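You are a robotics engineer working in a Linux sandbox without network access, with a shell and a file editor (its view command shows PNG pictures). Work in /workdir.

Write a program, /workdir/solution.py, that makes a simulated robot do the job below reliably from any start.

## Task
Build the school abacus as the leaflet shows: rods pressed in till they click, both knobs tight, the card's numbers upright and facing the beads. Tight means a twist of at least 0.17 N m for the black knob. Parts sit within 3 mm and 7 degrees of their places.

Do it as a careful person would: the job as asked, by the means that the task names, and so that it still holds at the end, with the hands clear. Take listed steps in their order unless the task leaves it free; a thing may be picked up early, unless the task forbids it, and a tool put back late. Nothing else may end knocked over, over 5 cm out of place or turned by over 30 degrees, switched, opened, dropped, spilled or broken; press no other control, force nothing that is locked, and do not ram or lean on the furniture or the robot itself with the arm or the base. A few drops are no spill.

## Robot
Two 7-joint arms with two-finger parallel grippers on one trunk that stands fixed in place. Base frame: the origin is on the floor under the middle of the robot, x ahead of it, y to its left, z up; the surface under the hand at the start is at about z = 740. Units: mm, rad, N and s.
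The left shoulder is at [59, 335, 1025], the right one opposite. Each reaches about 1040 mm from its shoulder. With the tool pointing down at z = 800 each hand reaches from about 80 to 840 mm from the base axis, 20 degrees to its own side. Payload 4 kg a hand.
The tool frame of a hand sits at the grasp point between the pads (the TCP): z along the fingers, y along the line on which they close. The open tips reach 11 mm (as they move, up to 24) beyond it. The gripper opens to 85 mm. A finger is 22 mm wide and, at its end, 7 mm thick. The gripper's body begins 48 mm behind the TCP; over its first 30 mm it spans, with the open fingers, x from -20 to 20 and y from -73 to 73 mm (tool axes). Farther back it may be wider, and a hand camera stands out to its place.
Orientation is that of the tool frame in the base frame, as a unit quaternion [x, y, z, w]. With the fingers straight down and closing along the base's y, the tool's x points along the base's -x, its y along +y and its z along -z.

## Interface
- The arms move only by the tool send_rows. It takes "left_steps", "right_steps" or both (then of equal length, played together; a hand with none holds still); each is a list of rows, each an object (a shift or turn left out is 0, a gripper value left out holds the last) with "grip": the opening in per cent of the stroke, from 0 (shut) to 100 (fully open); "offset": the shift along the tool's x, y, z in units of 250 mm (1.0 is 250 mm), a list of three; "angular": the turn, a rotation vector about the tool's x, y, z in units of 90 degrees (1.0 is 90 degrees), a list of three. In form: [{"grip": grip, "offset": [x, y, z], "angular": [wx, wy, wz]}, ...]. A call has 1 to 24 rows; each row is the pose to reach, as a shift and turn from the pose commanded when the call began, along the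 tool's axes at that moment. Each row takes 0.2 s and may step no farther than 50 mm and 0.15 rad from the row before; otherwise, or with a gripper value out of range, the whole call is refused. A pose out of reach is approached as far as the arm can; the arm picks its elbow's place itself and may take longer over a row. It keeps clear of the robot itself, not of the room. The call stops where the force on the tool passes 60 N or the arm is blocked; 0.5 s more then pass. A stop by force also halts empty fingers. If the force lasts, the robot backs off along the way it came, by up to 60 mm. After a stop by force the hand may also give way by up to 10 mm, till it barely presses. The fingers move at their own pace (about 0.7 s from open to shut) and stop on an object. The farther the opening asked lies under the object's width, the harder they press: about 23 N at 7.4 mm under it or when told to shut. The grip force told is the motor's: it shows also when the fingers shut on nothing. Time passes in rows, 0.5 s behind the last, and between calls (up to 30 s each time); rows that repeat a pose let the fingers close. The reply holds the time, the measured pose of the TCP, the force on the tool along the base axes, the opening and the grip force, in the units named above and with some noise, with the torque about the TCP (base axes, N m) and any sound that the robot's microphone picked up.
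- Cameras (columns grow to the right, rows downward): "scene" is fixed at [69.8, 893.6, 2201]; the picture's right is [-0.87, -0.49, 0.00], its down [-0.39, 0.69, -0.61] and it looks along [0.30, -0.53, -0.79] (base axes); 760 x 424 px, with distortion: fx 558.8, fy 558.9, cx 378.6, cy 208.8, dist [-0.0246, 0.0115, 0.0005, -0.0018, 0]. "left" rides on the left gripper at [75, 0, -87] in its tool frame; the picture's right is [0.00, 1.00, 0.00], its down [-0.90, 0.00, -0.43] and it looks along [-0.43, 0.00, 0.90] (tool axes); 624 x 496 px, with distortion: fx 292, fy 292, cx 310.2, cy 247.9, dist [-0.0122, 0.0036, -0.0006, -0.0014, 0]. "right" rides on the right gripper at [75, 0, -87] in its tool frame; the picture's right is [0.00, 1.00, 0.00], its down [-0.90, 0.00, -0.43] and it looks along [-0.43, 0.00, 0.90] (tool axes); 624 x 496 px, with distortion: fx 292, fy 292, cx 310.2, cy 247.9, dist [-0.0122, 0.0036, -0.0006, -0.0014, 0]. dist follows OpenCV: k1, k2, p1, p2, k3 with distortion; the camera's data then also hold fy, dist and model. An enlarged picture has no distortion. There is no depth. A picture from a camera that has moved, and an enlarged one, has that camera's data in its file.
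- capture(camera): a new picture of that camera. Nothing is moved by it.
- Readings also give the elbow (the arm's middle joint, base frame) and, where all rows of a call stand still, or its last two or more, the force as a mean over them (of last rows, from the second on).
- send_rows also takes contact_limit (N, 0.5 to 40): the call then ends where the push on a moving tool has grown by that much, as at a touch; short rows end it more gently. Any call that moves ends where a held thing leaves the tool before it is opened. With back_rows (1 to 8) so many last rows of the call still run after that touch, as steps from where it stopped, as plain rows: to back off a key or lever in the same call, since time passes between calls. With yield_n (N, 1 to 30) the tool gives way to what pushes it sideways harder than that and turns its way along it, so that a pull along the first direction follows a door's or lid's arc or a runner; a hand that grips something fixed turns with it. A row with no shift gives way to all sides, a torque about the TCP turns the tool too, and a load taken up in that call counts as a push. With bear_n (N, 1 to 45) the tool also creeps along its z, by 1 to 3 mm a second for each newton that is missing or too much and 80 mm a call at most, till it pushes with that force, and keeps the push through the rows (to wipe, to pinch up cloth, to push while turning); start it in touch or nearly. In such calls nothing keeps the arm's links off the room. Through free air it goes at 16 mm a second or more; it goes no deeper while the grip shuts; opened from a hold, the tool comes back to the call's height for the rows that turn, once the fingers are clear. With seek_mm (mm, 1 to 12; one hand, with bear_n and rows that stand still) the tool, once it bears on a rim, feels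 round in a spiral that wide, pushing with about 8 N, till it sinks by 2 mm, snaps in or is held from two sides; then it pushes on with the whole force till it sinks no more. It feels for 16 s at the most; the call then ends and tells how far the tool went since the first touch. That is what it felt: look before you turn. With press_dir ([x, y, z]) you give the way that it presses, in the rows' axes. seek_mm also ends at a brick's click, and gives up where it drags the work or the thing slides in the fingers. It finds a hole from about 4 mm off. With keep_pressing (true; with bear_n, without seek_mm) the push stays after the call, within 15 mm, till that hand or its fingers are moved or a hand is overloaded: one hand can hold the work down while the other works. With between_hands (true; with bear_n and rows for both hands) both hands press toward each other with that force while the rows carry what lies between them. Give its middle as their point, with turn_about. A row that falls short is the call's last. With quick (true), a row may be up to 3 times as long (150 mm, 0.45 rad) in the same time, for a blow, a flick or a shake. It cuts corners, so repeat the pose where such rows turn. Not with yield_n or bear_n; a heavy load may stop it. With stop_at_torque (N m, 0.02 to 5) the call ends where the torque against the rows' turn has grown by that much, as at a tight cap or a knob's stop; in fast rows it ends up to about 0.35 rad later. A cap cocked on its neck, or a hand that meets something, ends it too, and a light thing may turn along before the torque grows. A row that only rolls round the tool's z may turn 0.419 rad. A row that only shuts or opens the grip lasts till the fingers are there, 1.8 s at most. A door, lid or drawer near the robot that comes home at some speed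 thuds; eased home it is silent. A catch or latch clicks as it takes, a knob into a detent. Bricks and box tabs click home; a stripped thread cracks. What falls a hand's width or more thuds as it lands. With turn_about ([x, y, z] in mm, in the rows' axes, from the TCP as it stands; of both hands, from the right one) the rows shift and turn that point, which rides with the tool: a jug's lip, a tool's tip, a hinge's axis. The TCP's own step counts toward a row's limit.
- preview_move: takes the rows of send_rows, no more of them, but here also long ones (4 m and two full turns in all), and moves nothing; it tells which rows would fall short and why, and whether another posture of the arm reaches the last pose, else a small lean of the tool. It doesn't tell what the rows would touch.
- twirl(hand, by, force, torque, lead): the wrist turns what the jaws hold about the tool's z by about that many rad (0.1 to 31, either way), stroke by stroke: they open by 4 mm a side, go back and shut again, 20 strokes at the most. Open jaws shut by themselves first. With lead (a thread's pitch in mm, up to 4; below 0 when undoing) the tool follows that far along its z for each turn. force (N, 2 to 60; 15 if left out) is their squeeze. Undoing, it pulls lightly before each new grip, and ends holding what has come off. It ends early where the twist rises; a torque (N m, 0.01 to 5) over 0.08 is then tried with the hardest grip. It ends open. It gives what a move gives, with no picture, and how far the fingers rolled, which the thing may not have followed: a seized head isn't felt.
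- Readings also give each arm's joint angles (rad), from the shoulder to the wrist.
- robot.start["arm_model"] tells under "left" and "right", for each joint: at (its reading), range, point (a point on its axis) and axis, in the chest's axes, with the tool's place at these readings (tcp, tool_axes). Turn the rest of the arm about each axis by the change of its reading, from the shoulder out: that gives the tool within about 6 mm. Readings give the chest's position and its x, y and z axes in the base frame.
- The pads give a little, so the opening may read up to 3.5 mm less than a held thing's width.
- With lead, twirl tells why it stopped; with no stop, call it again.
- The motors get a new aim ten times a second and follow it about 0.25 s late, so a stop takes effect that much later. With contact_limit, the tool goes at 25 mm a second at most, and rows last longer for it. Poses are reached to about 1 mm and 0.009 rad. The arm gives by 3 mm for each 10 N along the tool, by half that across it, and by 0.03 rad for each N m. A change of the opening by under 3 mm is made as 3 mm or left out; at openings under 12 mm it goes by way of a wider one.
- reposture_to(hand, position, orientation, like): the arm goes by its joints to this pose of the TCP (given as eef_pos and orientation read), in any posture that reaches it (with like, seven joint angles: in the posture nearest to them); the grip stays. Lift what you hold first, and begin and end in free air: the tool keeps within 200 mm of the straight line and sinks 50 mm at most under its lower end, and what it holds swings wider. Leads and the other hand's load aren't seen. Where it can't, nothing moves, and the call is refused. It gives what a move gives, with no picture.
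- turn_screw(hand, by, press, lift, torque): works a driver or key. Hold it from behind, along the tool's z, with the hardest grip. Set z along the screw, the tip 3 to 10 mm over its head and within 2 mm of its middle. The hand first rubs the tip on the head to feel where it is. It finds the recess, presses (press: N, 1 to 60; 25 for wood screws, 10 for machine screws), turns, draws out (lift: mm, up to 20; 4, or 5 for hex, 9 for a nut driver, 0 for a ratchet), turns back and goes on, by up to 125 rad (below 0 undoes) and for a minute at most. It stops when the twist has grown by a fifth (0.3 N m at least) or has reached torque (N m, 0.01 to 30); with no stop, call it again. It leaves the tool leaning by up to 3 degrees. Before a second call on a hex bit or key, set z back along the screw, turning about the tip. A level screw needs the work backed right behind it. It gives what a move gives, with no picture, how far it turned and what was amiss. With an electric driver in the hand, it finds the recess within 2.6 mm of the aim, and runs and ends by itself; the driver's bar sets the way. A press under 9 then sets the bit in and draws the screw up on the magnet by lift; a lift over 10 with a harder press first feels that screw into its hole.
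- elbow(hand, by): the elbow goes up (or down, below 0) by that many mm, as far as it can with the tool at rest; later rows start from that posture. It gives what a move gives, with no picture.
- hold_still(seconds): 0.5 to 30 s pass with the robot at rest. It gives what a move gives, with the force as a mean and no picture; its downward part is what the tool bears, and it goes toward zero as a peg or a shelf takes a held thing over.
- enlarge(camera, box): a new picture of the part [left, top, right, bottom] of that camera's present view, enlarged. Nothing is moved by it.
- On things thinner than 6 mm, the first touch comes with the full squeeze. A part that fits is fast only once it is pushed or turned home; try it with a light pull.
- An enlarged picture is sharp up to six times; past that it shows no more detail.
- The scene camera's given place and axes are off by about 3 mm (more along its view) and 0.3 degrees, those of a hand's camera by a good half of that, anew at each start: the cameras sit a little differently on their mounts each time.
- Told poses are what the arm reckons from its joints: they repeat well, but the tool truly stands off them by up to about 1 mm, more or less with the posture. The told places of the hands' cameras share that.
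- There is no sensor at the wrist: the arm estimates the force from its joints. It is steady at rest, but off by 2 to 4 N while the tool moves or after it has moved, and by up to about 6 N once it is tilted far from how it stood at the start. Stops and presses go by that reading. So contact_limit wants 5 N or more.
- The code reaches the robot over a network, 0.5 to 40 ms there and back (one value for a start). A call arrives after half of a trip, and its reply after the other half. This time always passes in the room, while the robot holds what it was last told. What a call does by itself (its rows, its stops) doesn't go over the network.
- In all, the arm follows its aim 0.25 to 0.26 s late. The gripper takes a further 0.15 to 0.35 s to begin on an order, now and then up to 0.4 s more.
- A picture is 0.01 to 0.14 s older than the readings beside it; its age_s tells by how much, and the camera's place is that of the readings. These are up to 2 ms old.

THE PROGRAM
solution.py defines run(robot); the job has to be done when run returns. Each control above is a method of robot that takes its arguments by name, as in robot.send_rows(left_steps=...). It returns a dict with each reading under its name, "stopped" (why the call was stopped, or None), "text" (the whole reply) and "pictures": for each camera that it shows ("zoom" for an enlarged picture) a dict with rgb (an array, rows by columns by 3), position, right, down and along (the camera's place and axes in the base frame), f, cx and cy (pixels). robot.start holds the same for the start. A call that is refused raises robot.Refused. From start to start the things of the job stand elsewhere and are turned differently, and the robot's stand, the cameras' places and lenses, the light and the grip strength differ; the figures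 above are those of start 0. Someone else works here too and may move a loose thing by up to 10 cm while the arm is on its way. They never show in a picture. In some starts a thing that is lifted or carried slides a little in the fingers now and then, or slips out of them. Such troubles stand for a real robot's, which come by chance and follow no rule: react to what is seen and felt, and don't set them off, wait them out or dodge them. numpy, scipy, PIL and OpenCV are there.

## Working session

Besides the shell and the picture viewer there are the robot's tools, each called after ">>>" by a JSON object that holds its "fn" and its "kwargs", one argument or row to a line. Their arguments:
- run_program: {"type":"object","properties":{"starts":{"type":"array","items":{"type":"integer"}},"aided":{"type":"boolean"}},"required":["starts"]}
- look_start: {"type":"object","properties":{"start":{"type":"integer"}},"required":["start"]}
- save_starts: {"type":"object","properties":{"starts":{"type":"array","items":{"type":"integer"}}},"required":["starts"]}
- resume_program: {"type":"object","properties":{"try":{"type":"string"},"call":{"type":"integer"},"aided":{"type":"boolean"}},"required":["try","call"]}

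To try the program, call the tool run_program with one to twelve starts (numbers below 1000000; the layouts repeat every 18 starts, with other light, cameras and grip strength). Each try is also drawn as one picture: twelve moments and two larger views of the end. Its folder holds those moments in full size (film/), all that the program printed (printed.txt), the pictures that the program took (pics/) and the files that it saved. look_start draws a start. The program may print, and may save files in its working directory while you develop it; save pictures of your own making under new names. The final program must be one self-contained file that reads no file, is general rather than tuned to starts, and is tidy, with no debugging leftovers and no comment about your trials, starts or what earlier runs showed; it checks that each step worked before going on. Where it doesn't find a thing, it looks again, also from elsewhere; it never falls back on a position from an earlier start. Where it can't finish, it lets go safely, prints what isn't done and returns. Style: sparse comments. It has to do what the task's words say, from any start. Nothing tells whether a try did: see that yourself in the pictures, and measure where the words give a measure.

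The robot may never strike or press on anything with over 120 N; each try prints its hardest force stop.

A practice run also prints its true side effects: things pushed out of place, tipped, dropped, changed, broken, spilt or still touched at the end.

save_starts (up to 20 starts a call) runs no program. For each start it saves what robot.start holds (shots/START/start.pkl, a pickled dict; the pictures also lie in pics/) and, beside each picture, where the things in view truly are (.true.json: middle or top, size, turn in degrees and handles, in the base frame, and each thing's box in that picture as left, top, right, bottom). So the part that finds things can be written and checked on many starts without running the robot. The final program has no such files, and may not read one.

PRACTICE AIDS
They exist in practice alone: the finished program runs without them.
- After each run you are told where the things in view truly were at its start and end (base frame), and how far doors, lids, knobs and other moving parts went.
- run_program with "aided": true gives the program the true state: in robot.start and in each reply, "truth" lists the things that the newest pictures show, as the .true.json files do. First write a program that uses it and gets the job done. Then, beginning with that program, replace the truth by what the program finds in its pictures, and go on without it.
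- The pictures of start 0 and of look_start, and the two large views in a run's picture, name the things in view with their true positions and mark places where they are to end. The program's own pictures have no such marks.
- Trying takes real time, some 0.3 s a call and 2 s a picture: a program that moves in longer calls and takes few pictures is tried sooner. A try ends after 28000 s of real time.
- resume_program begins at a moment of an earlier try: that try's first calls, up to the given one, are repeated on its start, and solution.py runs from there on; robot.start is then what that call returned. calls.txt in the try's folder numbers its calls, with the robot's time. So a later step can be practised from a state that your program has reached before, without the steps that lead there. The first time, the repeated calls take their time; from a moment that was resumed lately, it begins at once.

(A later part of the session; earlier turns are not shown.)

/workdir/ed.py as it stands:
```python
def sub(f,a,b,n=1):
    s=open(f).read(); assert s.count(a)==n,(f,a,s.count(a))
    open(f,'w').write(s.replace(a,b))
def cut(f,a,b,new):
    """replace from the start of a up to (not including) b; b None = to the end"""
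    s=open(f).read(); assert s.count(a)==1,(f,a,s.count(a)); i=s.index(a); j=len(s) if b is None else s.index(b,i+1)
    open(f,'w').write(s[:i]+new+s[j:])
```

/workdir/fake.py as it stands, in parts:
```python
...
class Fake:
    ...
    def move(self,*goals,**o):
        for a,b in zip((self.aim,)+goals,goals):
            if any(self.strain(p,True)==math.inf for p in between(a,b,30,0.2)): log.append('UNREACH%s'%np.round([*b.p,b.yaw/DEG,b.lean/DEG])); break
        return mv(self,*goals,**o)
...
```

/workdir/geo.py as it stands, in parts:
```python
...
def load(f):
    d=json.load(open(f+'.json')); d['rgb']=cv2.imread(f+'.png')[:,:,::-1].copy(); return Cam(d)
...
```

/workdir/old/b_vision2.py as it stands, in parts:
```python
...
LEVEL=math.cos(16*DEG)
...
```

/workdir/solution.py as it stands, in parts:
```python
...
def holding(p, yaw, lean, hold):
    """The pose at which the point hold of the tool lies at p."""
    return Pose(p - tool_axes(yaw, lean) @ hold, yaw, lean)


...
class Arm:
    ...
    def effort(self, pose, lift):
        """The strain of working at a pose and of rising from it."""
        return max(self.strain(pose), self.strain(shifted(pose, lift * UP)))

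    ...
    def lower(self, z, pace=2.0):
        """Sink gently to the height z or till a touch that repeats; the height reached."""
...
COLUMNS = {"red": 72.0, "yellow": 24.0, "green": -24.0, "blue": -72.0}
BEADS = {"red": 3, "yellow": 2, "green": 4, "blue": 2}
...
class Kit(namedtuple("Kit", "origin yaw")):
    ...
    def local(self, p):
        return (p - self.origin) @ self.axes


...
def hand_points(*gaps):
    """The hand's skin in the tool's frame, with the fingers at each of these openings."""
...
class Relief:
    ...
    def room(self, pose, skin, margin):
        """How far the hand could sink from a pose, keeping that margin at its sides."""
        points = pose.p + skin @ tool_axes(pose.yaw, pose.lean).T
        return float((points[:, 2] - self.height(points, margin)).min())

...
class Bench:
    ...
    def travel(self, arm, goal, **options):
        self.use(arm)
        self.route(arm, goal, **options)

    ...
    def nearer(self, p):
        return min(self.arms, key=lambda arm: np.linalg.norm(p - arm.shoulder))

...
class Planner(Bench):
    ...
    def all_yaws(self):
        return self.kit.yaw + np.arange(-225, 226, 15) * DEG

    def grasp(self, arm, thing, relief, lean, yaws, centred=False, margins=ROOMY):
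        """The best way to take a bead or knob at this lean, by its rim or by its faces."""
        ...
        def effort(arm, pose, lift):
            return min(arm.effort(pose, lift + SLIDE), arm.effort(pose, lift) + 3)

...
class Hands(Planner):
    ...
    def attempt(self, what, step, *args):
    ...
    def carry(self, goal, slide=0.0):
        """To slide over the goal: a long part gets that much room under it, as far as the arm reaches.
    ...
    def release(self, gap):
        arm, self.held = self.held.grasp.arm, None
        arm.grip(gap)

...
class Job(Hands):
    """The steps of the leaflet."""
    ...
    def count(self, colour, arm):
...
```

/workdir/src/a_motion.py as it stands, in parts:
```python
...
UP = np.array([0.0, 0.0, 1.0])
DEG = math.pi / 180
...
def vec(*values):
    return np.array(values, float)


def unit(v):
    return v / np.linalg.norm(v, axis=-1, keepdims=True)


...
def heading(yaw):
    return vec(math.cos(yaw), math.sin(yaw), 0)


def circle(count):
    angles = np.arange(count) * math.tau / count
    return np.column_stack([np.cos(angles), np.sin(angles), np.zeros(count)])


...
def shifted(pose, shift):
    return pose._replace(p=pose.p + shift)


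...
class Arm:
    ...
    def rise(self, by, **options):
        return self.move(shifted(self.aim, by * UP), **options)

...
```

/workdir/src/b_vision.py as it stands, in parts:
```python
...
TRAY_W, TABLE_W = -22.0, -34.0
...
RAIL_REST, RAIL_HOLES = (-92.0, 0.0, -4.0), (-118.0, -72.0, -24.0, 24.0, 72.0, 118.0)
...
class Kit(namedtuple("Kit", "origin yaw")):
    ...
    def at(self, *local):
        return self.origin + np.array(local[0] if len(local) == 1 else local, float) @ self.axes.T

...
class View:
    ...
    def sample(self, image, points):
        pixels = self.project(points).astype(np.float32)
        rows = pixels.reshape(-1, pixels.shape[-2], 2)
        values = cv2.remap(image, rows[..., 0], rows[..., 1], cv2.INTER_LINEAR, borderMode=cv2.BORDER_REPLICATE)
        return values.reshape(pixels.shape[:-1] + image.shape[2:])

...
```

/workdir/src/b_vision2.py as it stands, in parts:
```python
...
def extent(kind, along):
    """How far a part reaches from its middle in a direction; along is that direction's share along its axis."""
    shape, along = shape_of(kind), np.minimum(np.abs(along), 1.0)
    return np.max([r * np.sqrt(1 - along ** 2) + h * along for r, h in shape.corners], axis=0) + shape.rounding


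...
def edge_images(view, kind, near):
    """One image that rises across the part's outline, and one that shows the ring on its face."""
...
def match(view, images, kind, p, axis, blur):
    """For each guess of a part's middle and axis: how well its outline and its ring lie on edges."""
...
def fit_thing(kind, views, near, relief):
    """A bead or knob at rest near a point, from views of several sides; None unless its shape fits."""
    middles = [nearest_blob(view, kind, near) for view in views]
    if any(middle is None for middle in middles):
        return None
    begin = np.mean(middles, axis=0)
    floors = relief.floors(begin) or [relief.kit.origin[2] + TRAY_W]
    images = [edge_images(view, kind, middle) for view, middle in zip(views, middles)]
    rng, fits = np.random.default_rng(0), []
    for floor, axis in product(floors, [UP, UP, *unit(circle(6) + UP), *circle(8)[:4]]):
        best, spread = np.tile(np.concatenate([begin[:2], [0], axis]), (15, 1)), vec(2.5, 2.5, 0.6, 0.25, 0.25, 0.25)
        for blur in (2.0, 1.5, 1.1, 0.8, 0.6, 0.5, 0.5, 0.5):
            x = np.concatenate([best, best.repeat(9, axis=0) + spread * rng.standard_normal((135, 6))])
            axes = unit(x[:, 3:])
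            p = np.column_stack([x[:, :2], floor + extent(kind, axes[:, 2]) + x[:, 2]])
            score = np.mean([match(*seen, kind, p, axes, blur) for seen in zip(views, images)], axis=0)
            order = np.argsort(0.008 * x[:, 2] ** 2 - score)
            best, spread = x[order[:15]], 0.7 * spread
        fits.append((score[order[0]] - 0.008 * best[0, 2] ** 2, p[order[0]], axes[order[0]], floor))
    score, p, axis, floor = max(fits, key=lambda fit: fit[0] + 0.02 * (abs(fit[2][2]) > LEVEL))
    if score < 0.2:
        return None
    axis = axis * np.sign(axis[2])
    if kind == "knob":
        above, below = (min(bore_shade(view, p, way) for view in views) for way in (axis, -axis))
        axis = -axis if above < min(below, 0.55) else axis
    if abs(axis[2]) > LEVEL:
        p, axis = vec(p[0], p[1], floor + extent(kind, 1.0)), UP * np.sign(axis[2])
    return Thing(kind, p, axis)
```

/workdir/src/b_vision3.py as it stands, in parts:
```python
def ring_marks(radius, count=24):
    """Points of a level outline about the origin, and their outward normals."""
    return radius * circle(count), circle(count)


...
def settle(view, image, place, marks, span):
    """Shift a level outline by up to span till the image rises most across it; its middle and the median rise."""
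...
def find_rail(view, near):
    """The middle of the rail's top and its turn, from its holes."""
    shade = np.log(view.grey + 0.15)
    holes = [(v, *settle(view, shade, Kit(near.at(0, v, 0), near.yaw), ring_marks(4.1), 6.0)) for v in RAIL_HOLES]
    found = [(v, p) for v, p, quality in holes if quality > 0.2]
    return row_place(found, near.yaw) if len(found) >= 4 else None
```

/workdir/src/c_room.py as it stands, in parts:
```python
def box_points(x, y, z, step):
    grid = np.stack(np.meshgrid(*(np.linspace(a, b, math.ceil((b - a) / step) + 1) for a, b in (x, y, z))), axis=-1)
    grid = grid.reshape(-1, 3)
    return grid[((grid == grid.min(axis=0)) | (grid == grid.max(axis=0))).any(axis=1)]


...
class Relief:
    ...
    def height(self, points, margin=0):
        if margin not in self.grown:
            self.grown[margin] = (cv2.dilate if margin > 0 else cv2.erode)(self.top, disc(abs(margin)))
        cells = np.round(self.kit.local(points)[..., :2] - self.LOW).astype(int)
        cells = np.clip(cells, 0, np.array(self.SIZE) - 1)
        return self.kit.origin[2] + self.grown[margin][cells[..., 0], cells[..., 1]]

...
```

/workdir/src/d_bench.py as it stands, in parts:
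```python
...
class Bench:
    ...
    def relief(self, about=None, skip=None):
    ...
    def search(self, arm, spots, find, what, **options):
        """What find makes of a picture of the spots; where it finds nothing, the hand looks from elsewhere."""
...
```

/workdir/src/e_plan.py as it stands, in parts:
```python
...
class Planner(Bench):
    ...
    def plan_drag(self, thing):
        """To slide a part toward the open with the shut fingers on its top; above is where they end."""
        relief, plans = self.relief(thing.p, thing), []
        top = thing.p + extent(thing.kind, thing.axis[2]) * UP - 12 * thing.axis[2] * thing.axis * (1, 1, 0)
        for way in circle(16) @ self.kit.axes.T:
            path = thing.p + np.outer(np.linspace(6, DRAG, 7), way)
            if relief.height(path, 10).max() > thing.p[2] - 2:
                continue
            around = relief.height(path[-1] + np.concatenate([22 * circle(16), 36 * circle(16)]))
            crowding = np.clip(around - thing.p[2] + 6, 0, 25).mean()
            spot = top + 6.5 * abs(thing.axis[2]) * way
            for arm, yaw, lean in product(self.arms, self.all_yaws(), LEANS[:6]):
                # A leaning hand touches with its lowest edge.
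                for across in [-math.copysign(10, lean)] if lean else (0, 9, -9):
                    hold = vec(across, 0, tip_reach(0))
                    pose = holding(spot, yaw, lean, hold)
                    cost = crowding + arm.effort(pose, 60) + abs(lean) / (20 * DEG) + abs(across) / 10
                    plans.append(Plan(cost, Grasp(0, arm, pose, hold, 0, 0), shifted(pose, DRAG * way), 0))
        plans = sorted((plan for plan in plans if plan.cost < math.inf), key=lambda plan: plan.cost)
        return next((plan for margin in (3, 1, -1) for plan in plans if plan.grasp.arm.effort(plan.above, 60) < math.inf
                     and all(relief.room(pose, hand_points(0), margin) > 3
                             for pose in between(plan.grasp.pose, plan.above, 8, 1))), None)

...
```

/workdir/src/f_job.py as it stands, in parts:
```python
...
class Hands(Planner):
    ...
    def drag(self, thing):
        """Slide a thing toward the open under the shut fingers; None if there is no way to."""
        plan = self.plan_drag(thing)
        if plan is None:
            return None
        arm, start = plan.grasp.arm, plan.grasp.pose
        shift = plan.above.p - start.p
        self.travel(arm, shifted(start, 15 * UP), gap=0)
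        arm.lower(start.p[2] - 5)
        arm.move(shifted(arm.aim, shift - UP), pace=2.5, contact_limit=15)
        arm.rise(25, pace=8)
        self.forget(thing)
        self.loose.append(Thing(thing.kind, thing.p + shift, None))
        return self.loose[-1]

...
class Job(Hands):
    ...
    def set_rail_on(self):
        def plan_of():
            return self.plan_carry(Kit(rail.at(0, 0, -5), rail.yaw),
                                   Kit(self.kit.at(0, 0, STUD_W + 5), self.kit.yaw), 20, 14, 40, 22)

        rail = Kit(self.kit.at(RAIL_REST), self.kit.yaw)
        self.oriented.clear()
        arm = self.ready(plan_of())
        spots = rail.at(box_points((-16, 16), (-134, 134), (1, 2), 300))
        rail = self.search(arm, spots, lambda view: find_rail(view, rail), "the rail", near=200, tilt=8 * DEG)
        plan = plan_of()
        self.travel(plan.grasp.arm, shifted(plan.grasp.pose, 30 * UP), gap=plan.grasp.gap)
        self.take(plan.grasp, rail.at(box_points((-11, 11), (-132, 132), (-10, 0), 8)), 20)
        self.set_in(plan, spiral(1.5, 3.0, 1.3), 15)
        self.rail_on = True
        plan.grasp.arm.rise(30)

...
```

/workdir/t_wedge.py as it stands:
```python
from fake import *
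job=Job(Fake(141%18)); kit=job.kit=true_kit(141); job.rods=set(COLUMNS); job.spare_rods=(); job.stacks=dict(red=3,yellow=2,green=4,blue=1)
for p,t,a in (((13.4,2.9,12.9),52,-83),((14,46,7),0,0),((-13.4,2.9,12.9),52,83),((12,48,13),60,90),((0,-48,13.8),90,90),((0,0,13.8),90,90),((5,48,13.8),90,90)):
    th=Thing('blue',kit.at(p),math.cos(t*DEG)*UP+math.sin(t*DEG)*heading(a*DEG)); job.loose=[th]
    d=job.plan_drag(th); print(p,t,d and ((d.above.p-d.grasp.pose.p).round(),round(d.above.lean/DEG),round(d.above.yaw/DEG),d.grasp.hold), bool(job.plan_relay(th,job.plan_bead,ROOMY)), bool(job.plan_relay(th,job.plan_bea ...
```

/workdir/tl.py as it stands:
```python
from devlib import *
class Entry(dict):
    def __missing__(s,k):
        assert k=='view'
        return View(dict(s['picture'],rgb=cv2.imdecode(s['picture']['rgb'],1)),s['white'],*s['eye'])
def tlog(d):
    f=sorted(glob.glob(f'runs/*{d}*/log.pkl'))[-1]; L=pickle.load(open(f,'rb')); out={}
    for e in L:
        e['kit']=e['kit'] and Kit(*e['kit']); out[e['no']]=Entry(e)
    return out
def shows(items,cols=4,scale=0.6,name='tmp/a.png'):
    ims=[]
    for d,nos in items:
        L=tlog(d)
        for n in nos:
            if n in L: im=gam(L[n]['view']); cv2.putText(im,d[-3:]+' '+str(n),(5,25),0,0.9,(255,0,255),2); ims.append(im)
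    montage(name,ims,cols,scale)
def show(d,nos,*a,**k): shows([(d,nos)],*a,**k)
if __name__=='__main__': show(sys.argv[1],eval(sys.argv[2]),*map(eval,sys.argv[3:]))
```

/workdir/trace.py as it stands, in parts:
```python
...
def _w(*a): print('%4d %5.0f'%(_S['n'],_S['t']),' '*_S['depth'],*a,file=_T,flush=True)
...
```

```bash
cd /workdir; python3 - <<'E'
from ed import *
f='src/b_vision2.py'
cut(f,'''    begin = np.mean(middles, axis=0)
''','''    if score < 0.2:''','''    base = relief.kit.origin[2]
    begins = np.array([np.mean(middles, axis=0), *middles, near])
    floors = relief.floors(begins[0]) or relief.floors(near) or [base + TRAY_W]
    # Between two stacks it may hang clear of the base.
    floors += [base + 6] * (base in floors)
    images = [edge_images(view, kind, middle) for view, middle in zip(views, middles)]
    rng, fits = np.random.default_rng(0), []
    for floor, axis in product(floors, [UP, UP, *unit(circle(6) + UP), *circle(8)[:4]]):
        best = np.column_stack([np.resize(begins[:, :2], (15, 2)), np.tile([0, *axis], (15, 1))])
        spread = vec(2.5, 2.5, 0.6, 0.25, 0.25, 0.25)
        for blur in (2.0, 1.5, 1.1, 0.8, 0.6, 0.5, 0.5, 0.5):
            x = np.concatenate([best, best.repeat(9, axis=0) + spread * rng.standard_normal((135, 6))])
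            axes = unit(x[:, 3:])
            p = np.column_stack([x[:, :2], floor + extent(kind, axes[:, 2]) + x[:, 2]])
            score = np.mean([match(*seen, kind, p, axes, blur) for seen in zip(views, images)], axis=0)
            score -= 0.008 * x[:, 2] ** 2 + (relief.height(p) > base + 13)
            order = np.argsort(-score)
            best, spread = x[order[:15]], 0.7 * spread
        fits.append((score[order[0]], p[order[0]], axes[order[0]], floor))
    score, p, axis, floor = max(fits, key=lambda fit: fit[0] + 0.02 * (abs(fit[2][2]) > LEVEL))
''')
E
(python3 t_fits.py 045 base 0 > tmp/o0 & python3 t_fits.py 045 base 1 > tmp/o1; wait); cat tmp/o0 tmp/o1;  (python3 t_fits.py 045 rest 0 > tmp/r0 & python3 t_fits.py 045 rest 1 > tmp/r1; wait); cat tmp/r0 tmp/r1
```

```text
22 [1.   0.38 0.92] [1.62 0.9  3.15]
29 [0.76 0.4  0.81] [1.33 0.82 3.01]
132 438 green near [100. -10. -12.] true (array([100., -10., -15.]), 180) fit (array([100., -12., -11.]), 21)
137 308 blue near [208.  30. -20.] true None fit (array([209.,  28., -27.]), 0)
138 507 blue near [ -54. -106.  -20.] true (array([ -56., -100.,  -15.]), 180) fit (array([-56., -99., -12.]), 24)
140 288 green near [ 254. -214.  -20.] true None fit (array([ 256., -214.,  -27.]), 0)
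141 620 blue near [ 167. -158.  -20.] true None fit (array([ 169., -163.,  -27.]), 0)
143 1065 blue near [ 178. -185.  -20.] true None fit (array([ 180., -188.,  -27.]), 0)
135 [0.88 0.42 0.5 ] [1.49 0.89 0.64]
132 213 green near [165. 225. -20.] true (array([168., 224., -27.]), 0) fit (array([167., 224., -23.]), 21)
140 795 blue near [220.  22. -20.] true None fit (array([223.,  18., -27.]), 0)
141 241 green near [133. 248. -20.] true None fit (array([ 86., 247., -15.]), 0)
141 648 blue near [ 170. -160.  -20.] true None fit (array([ 170., -163.,  -27.]), 0)
143 915 green near [168.  86. -20.] true None fit (array([170.,  86., -27.]), 0)
125 [0.92 0.41 0.41] [1.4  0.87 1.27]
```

```bash
cd /workdir; (cat src/*.py; cat exp_hook.py) > solution.py
```

```text
(no output)
```

>>> {"fn": "run_program", "kwargs": {
  "starts": [136,138],
  "aided": true
}}

```text
start 136: the program ran to its end; ended at 283 s after 197 calls; force stops 0; side effects: none; picture: runs/047_start136/film.png
truly, at the start (base frame, mm): red bead middle [614.0, 495.0, 747.0], turned -177.0 degrees; red bead middle [732.0, 265.0, 747.0], turned 8.0 degrees; red bead middle [494.0, 377.0, 759.0], turned 148.0 degrees; yellow bead middle [513.0, 259.0, 759.0], turned -147.0 degrees; yellow bead middle [713.0, 71.0, 753.0], turned 85.0 degrees; green bead middle [722.0, 443.0, 747.0], turned 74.0 degrees; green bead middle [508.0, 468.0, 759.0], turned -25.0 degrees; green bead middle [408.0, 146.0, 752.0], turned 109.0 degrees; green bead middle [460.0, 498.0, 747.0], turned -171.0 degrees; blue bead middle [593.0, 449.0, 759.0], turned -79.0 degrees; blue bead middle [697.0, 155.0, 759.0], turned -63.0 degrees; top rail middle [460.0, 90.0, 765.0], turned -90.0 degrees;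 number card middle [643.0, -180.0, 814.0], turned -90.0 degrees; steel rod middle [466.0, -111.0, 798.0], turned -90.0 degrees; steel rod middle [466.0, -157.0, 798.0], turned -90.0 degrees; steel rod middle [466.0, -204.0, 798.0], turned -90.0 degrees
truly, at the end (base frame, mm): red bead middle [614.0, 495.0, 747.0], turned -177.0 degrees; red bead middle [732.0, 265.0, 747.0], turned 8.0 degrees; red bead middle [544.0, 106.0, 781.0], turned 140.0 degrees; yellow bead middle [513.0, 259.0, 759.0], turned -147.0 degrees; yellow bead middle [713.0, 71.0, 753.0], turned 85.0 degrees; green bead middle [722.0, 443.0, 747.0], turned 74.0 degrees; green bead middle [508.0, 468.0, 759.0], turned -25.0 degrees; green bead middle [408.0, 146.0, 752.0], turned 109.0 degrees; green bead middle [460.0, 498.0, 747.0], turned -171.0 degrees; blue bead middle [593.0, 449.0, 759.0], turned -79.0 degrees; blue bead middle [697.0, 155.0, 759.0], turned -63.0 degrees; top rail middle [460.0, 90.0, 765.0], turned -90.0 degrees; number card middle [645.0, -180.0, 814.0], turned -90.0 degrees; steel rod middle [467.0, -111.0, 798.0], turned -90.0 degrees; steel rod middle [466.0, -157.0, 798.0], turned -90.0 degrees; steel rod middle [466.0, -252.0, 798.0], turned -90.0 degrees
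flat 0 1 0 way [-1. -0.  0.] touch -1.2 then -1.1 [-0.8  1.3  2.4] [ 1.1  2.2 -0.2] True moved [-14.5  -0.3   0. ]
flat 0 4 0 way [1. 0. 0.] touch -1.2 then -1.3 [-2.   1.8  7. ] [-1.8  0.8  6.7] True moved [13.2 -0.1  0. ]
flat 0 8 0 way [1. 0. 0.] touch -1.2 then -1.3 [-7.2  3.9 13.9] [-5.7  1.4 12.7] True moved [13.8 -0.7  0. ]
edge 30 4 0 way [-1. -0.  0.] touch -1.6 then -2.0 [-3.7  2.9 12.7] [3.2 1.8 9.8] True moved [-13.9  -0.4   0. ]
hook 30 2 0 way [1. 0. 0.] touch -3.7 then -2.6 [-1.2  2.5  7.3] [-4.   0.1  9. ] True moved [3.3 3.5 0. ]
hook 30 2 0 way [-1. -0.  0.] touch -3.4 then -4.5 [-0.5 -0.4  4.7] [ 1.3 -0.2  4.7] True moved [-13.5   0.9   0. ]
hook 20 2 0 way [1. 0. 0.] touch -2.6 then -1.8 [-4.3  2.1  8.8] [-4.2 -0.2  7.9] True moved [-2.  -2.5  0. ]
hook 20 2 0 way [1. 0. 0.] touch -2.4 then -2.0 [-0.2 -0.8  5.4] [-3.2 -1.   8.8] True moved [-2.7  2.4  0. ]
hook 40 2 0 way [1. 0. 0.] touch -4.6 then -4.1 [-1.9  0.8  7.3] [-3.6  1.7  8.6] True moved [12.8  0.5  0. ]
hook 40 2 0 way [1. 0. 0.] touch -4.7 then -5.3 [-2.6  2.2  5.1] [-2.5  0.9  7. ] True moved [12.7  2.2  0. ]
hook 10 2 0 way [-1. -0.  0.] touch -1.8 then -2.6 [-0.4  0.7  9.3] [ 3.3 -1.9  3.9] True moved [-11.9   4.8   0. ]
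hook 30 2 1.5 way [1. 0. 0.] touch -3.7 then -2.3 [-2.4 -0.4  6.9] [-3.2 -0.3  9.4] True moved [2.6 5.5 0. ]
hook 30 2 -1.5 way [-1. -0.  0.] touch -3.3 then -4.3 [-2.2 -0.4  7. ] [-0.9  0.   3.9] True moved [-12.5  -1.8   0. ]
hook 30 4 2.5 way [1. 0. 0.] touch -3.7 then -4.7 [-4.   1.1 13.6] [-4.4  1.2 10.7] True moved [12.5  4.4  0. ]
hook 30 4 -2.5 way [-1. -0.  0.] touch -3.2 then -4.5 [-2.3  1.2 11.1] [5.5 0.6 5.9] True moved [-13.2  -2.2   0. ]

start 138: the program ran to its end; ended at 294 s after 199 calls; force stops 0; side effects: none; picture: runs/047_start138/film.png
truly, at the start (base frame, mm): red bead middle [707.0, 263.0, 759.0], turned 39.0 degrees; red bead middle [720.0, 323.0, 759.0], turned -132.0 degrees; red bead middle [589.0, 348.0, 759.0], turned 121.0 degrees; yellow bead middle [520.0, 254.0, 759.0], turned 76.0 degrees; yellow bead middle [668.0, 357.0, 759.0], turned -46.0 degrees; green bead middle [772.0, 349.0, 747.0], turned 83.0 degrees; green bead middle [497.0, 498.0, 747.0], turned 124.0 degrees; green bead middle [599.0, 402.0, 759.0], turned 57.0 degrees; green bead middle [458.0, 275.0, 752.0], turned 4.0 degrees; blue bead middle [703.0, 160.0, 759.0], turned -109.0 degrees; blue bead middle [621.0, 504.0, 747.0], turned -46.0 degrees; top rail middle [510.0, 90.0, 765.0], turned -90.0 degrees; number card middle [693.0, -180.0, 814.0], turned -90.0 degrees; steel rod middle [516.0, -111.0, 798.0], turned -90.0 degrees; steel rod middle [516.0, -157.0, 798.0], turned -90.0 degrees; steel rod middle [516.0, -204.0, 798.0], turned -90.0 degrees
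truly, at the end (base frame, mm): red bead middle [613.0, 86.0, 781.0], turned 25.0 degrees; red bead middle [720.0, 323.0, 759.0], turned -132.0 degrees; red bead middle [589.0, 348.0, 759.0], turned 121.0 degrees; yellow bead middle [520.0, 254.0, 759.0], turned 76.0 degrees; yellow bead middle [668.0, 357.0, 759.0], turned -46.0 degrees; green bead middle [772.0, 349.0, 747.0], turned 83.0 degrees; green bead middle [497.0, 498.0, 747.0], turned 124.0 degrees; green bead middle [599.0, 402.0, 759.0], turned 57.0 degrees; green bead middle [458.0, 275.0, 752.0], turned 8.0 degrees; blue bead middle [703.0, 160.0, 759.0], turned -109.0 degrees; blue bead middle [621.0, 504.0, 747.0], turned -46.0 degrees; top rail middle [510.0, 90.0, 765.0], turned -90.0 degrees; number card middle [695.0, -180.0, 814.0], turned -90.0 degrees; steel rod middle [517.0, -111.0, 798.0], turned -90.0 degrees; steel rod middle [516.0, -157.0, 798.0], turned -90.0 degrees; steel rod middle [516.0, -205.0, 798.0], turned -90.0 degrees
flat 0 1 0 way [-1.  0.  0.] touch 0.0 then 0.1 [0.4 0.3 3.5] [ 2.3 -0.4  3.5] True moved [-13.8   1.3   0. ]
flat 0 4 0 way [ 1. -0.  0.] touch -0.1 then -0.2 [-1.7  1.2  8.9] [-2.2  0.   7.4] True moved [12.8 -0.5  0. ]
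flat 0 8 0 way [ 1. -0.  0.] touch 0.1 then 0.0 [-3.8  1.  14.1] [-5.7 -0.5 13.2] True moved [13.2 -0.6  0. ]
edge 30 4 0 way [-1.  0.  0.] touch -0.3 then -0.5 [-1.8  1.1  6.9] [1.8 1.  6.5] True moved [-12.7   0.5   0. ]
hook 30 2 0 way [-1.  0.  0.] touch -2.3 then -3.2 [ 0.  -1.1  5. ] [-0.2 -1.2  2.3] True moved [-13.2  -0.5   0. ]
hook 30 2 0 way [ 1. -0.  0.] touch -2.6 then -2.8 [0.4 0.1 3.3] [-2.7 -0.8  4.2] True moved [14.3 -0.3  0. ]
hook 20 2 0 way [-1.  0.  0.] touch -1.5 then -2.4 [-2.4 -0.3  8.3] [ 3.5 -0.5  5.2] True moved [-11.8   0.7   0. ]
hook 20 2 0 way [ 1. -0.  0.] touch -1.3 then -1.6 [-1.2  0.1  4.3] [-1.8 -1.1  3.5] True moved [14.  -1.2  0. ]
hook 40 2 0 way [-1.  0.  0.] touch -3.3 then -4.1 [-2.2  0.8  7.2] [ 2.1 -0.8  5.4] True moved [-13.7   0.2   0. ]
hook 40 2 0 way [ 1. -0.  0.] touch -4.0 then -4.0 [-1.2  1.8  6.8] [-3.8 -0.2  7.8] True moved [13.1 -1.5  0. ]
hook 10 2 0 way [-1.  0.  0.] touch -0.5 then -0.8 [-0.9  0.5  4.5] [1.7 1.  3.2] True moved [-11.8  -0.6   0. ]
hook 30 2 1.5 way [ 1. -0.  0.] touch -2.0 then -1.2 [-1.4 -0.6  9.4] [-3.4 -1.5  8.4] True moved [ 2.8 -0.6  0. ]
hook 30 2 -1.5 way [ 1. -0.  0.] touch -2.2 then -2.4 [-2.5  0.   9. ] [-4.9 -0.6  9. ] True moved [13.8 -1.8  0. ]
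hook 30 4 2.5 way [-1.  0.  0.] touch -2.5 then -3.4 [-2.7  0.6  9.2] [3.4 0.3 8.4] True moved [-13.1   4.2   0. ]
hook 30 4 -2.5 way [ 1. -0.  0.] touch 0.2 then -0.3 [-2.3  1.   7.6] [-3.8 -0.4  6.4] True moved [12.7 -1.8  0. ]
```

```bash
cd /workdir; python3 - <<'E'
from ed import *
f='src/e_plan.py'
sub(f,"spot = top + 6.5 * abs(thing.axis[2]) * way","spot = top + 3 * abs(thing.axis[2]) * way")
sub(f,"[-math.copysign(10, lean)] if lean else (0, 9, -9)","[-math.copysign(11, lean)] if lean else (0, 6, -6)")
sub('src/f_job.py',"arm.move(shifted(arm.aim, shift - UP), pace=2.5, contact_limit=15)","arm.rise(-2.5)\n        arm.move(shifted(arm.aim, shift), pace=2.5, contact_limit=15)")
f='src/b_vision3.py'
cut(f,'''    """The middle of the rail's top and its turn, from its holes."""''','''    found = [(v, p) for v, p, quality in holes''','''    """The middle of the rail's top and its turn, from its holes; it is light and easily knocked aside."""
    shade, scale = np.log(view.grey + 0.15), view.f / np.linalg.norm(near.origin - view.eye)
    pits = cv2.GaussianBlur(shade, (0, 0), 5 * scale) - cv2.GaussianBlur(shade, (0, 0), 2 * scale)
    lines = np.array([np.outer(RAIL_HOLES, heading((90 + turn) * DEG)) for turn in np.linspace(-21, 21, 29)])
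    rows = near.at(np.concatenate([lines + (u, v, 0) for u, v in product(range(-39, 40, 3), range(-30, 31, 3))]))
    row = rows[np.sort(view.sample(pits, rows), axis=1)[:, :5].sum(axis=1).argmax()]
    holes = [(v, *settle(view, shade, Kit(p, near.yaw), ring_marks(4.1), 6.0)) for v, p in zip(RAIL_HOLES, row)]
''')
sub('src/f_job.py','''        spots = rail.at(box_points((-16, 16), (-134, 134), (1, 2), 300))
        rail = self.search(arm, spots, lambda view: find_rail(view, rail), "the rail", near=200, tilt=8 * DEG)
''','''        spots, frame = (rail.at(box_points((-u, u), (-v, v), (1, 2), 300)) for u, v in ((16, 134), (45, 145)))
        rail = self.search(arm, spots, lambda view: find_rail(view, rail), "the rail", frame=frame, near=200,
                           tilt=8 * DEG)
''')
E
python3 t_wedge.py; cat > t_rail.py <<'E'
from tl import *
rng=np.random.default_rng(0); n=0; worst=0
for f in sorted(glob.glob('runs/*/log.pkl')):
    try: L=pickle.load(open(f,'rb'))
    except Exception: continue
    for e in L:
        for note in e.get('notes',[]):
            if note[0]!='find_rail' or note[2] is None: continue
            view=Entry(e)['view']; old=Kit(*note[2]); near=Kit(*note[1][1]); n+=1
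            for k in range(4):
                g=near if k==0 else Kit(near.origin+vec(rng.uniform(-30,30),rng.uniform(-22,22),0),near.yaw+rng.uniform(-17,17)*DEG)
                r=find_rail(view,g)
                if r is None: print(f,k,'None'); continue
                d=max(np.linalg.norm(r.at(0,v,0)-old.at(0,v,0)) for v in (-118,118)); worst=max(worst,d)
                if d>0.4: print(f,k,d)
print(n,worst)
E
time python3 t_rail.py
```

```text
(13.4, 2.9, 12.9) 52 None False False
(14, 46, 7) 0 None False False
(-13.4, 2.9, 12.9) 52 None False False
(12, 48, 13) 60 None False True
(0, -48, 13.8) 90 None True True
(0, 0, 13.8) 90 None True True
(5, 48, 13.8) 90 None False True
44 0.06143049006435564
real	0m9.733s
user	0m7.175s
sys	0m0.905s
```

```bash
cd /workdir; python3 - <<'E'
from ed import *
f='src/e_plan.py'
sub(f,"spot = top + 3 * abs(thing.axis[2]) * way","spot = top + 2 * way")
sub(f,"if lean else (0, 6, -6)","if lean else (0, 6, -6, 10, -10)")
E
python3 t_wedge.py; sed -n '/def plan_drag/,/^    def rod_grasps/p' src/e_plan.py
```

```text
(13.4, 2.9, 12.9) 52 (array([18., -8.,  0.]), 0, 0, array([-10.,   0.,  24.])) False False
(14, 46, 7) 0 (array([20.,  0.,  0.]), 0, 15, array([-10.,   0.,  24.])) False False
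(-13.4, 2.9, 12.9) 52 (array([-20.,   0.,   0.]), 0, 0, array([10.,  0., 24.])) False False
(12, 48, 13) 60 (array([20.,  0.,  0.]), 0, 0, array([-10.,   0.,  24.])) False True
(0, -48, 13.8) 90 None True True
(0, 0, 13.8) 90 None True True
(5, 48, 13.8) 90 None False True
    def plan_drag(self, thing):
        """To slide a part toward the open with the shut fingers on its top; above is where they end."""
        relief, plans = self.relief(thing.p, thing), []
        top = thing.p + extent(thing.kind, thing.axis[2]) * UP - 12 * thing.axis[2] * thing.axis * (1, 1, 0)
        for way in circle(16) @ self.kit.axes.T:
            path = thing.p + np.outer(np.linspace(6, DRAG, 7), way)
            if relief.height(path, 10).max() > thing.p[2] - 2:
                continue
            around = relief.height(path[-1] + np.concatenate([22 * circle(16), 36 * circle(16)]))
            crowding = np.clip(around - thing.p[2] + 6, 0, 25).mean()
            spot = top + 2 * way
            for arm, yaw, lean in product(self.arms, self.all_yaws(), LEANS[:6]):
                # A leaning hand touches with its lowest edge.
                for across in [-math.copysign(11, lean)] if lean else (0, 6, -6, 10, -10):
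                    hold = vec(across, 0, tip_reach(0))
                    pose = holding(spot, yaw, lean, hold)
                    cost = crowding + arm.effort(pose, 60) + abs(lean) / (20 * DEG) + abs(across) / 10
                    plans.append(Plan(cost, Grasp(0, arm, pose, hold, 0, 0), shifted(pose, DRAG * way), 0))
        plans = sorted((plan for plan in plans if plan.cost < math.inf), key=lambda plan: plan.cost)
        return next((plan for margin in (3, 1, -1) for plan in plans if plan.grasp.arm.effort(plan.above, 60) < math.inf
                     and all(relief.room(pose, hand_points(0), margin) > 3
                             for pose in between(plan.grasp.pose, plan.above, 8, 1))), None)

    def rod_grasps(self, rod, turn, offsets):
```

```bash
cd /workdir; cat > exp_notch.py <<'E'

def run(robot):
    job=Job(robot); job.attempt('kit',job.set_up)
    rng=np.random.default_rng(int(abs(job.kit.origin[0]*1e5))%99991)
    for c in COLUMNS: job.attempt('rod',job.stand_rod,c)
    for c in COLUMNS: job.attempt('press',job.press_rod,c)
    c=['yellow','green','blue'][int(rng.integers(3))]; order=list(COLUMNS)
    def where(kind):
        for e in _LOG[n0:]:
            for t in e['truth'] or []:
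                q=job.kit.local(np.array(t['centre'],float))
                if t['name']==kind+' bead' and np.hypot(q[0],q[1]-COLUMNS[kind])>6 and abs(q[0])<60: return '%s t%s'%(q.round(),t['tilt'])
    for o in order[:order.index(c)+1]:
        for k in range(BEADS[o]-(o==c)): job.attempt('bead',job.thread_bead,o,k+1)
    plan=job.attempt('fetch',job.fetch,c,job.plan_bead)
    for n in range(6):
        arm=plan.grasp.arm; side=rng.choice([-1,1]); v=rng.choice([95,48,0,-48][:order.index(c)+1])+rng.uniform(-2,2)
        spot=job.kit.at(side*27,v,7); relief=job.relief(); skin=hand_points(28,34)
        poses=[holding(spot+UP,yaw,plan.above.lean,plan.grasp.hold) for yaw in job.all_yaws()]
        poses=[p for p in poses if arm.effort(p,60)<3]
        pose=max(poses,key=lambda p:relief.room(p,skin,3)+0.2*relief.room(p,skin,6)-0.01*arm.effort(p,60)); lack=max(0,1-relief.room(pose,skin,3))
        job.carry(shifted(pose,(lack+10)*UP)); arm.lower(pose.p[2]+lack); job.release(34); arm.rise(40)
        yaw=min((job.kit.yaw+k*math.pi for k in (-1,0,1)),key=lambda y:abs(y-job.kit.yaw))
        push=holding(job.kit.at(side*(27+14+11+4),v,4),yaw,0,vec(0,0,24))
        if arm.effort(push,40)<math.inf:
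            job.travel(arm,shifted(push,25*UP),gap=0); arm.lower(push.p[2]); arm.move(shifted(push,job.kit.axes@vec(-side*17.5,0,0)),pace=2,contact_limit=6); arm.move(push,pace=5); arm.rise(40)
        n0=len(_LOG); _w('DROP',n,c,side,round(v)); t0=_S['t']; job.oriented.clear(); job.surveyed=False
        job.count(c,job.nearer(job.kit.at(0,COLUMNS[c],0)))
        if job.stacks[c]>=BEADS[c]: print('drop',n,c,'counted as on its rod:',where(c)); break
        try: plan=job.attempt('recover',job.fetch,c,job.plan_bead); print('drop',n,c,where(c),'ok %.0f s'%(_S['t']-t0))
        except Trouble: print('drop',n,c,where(c),'FAILED at call',_S['n']); break
E
(cat src/*.py; cat exp_notch.py trace.py) > solution.py
```

```text
(no output)
```

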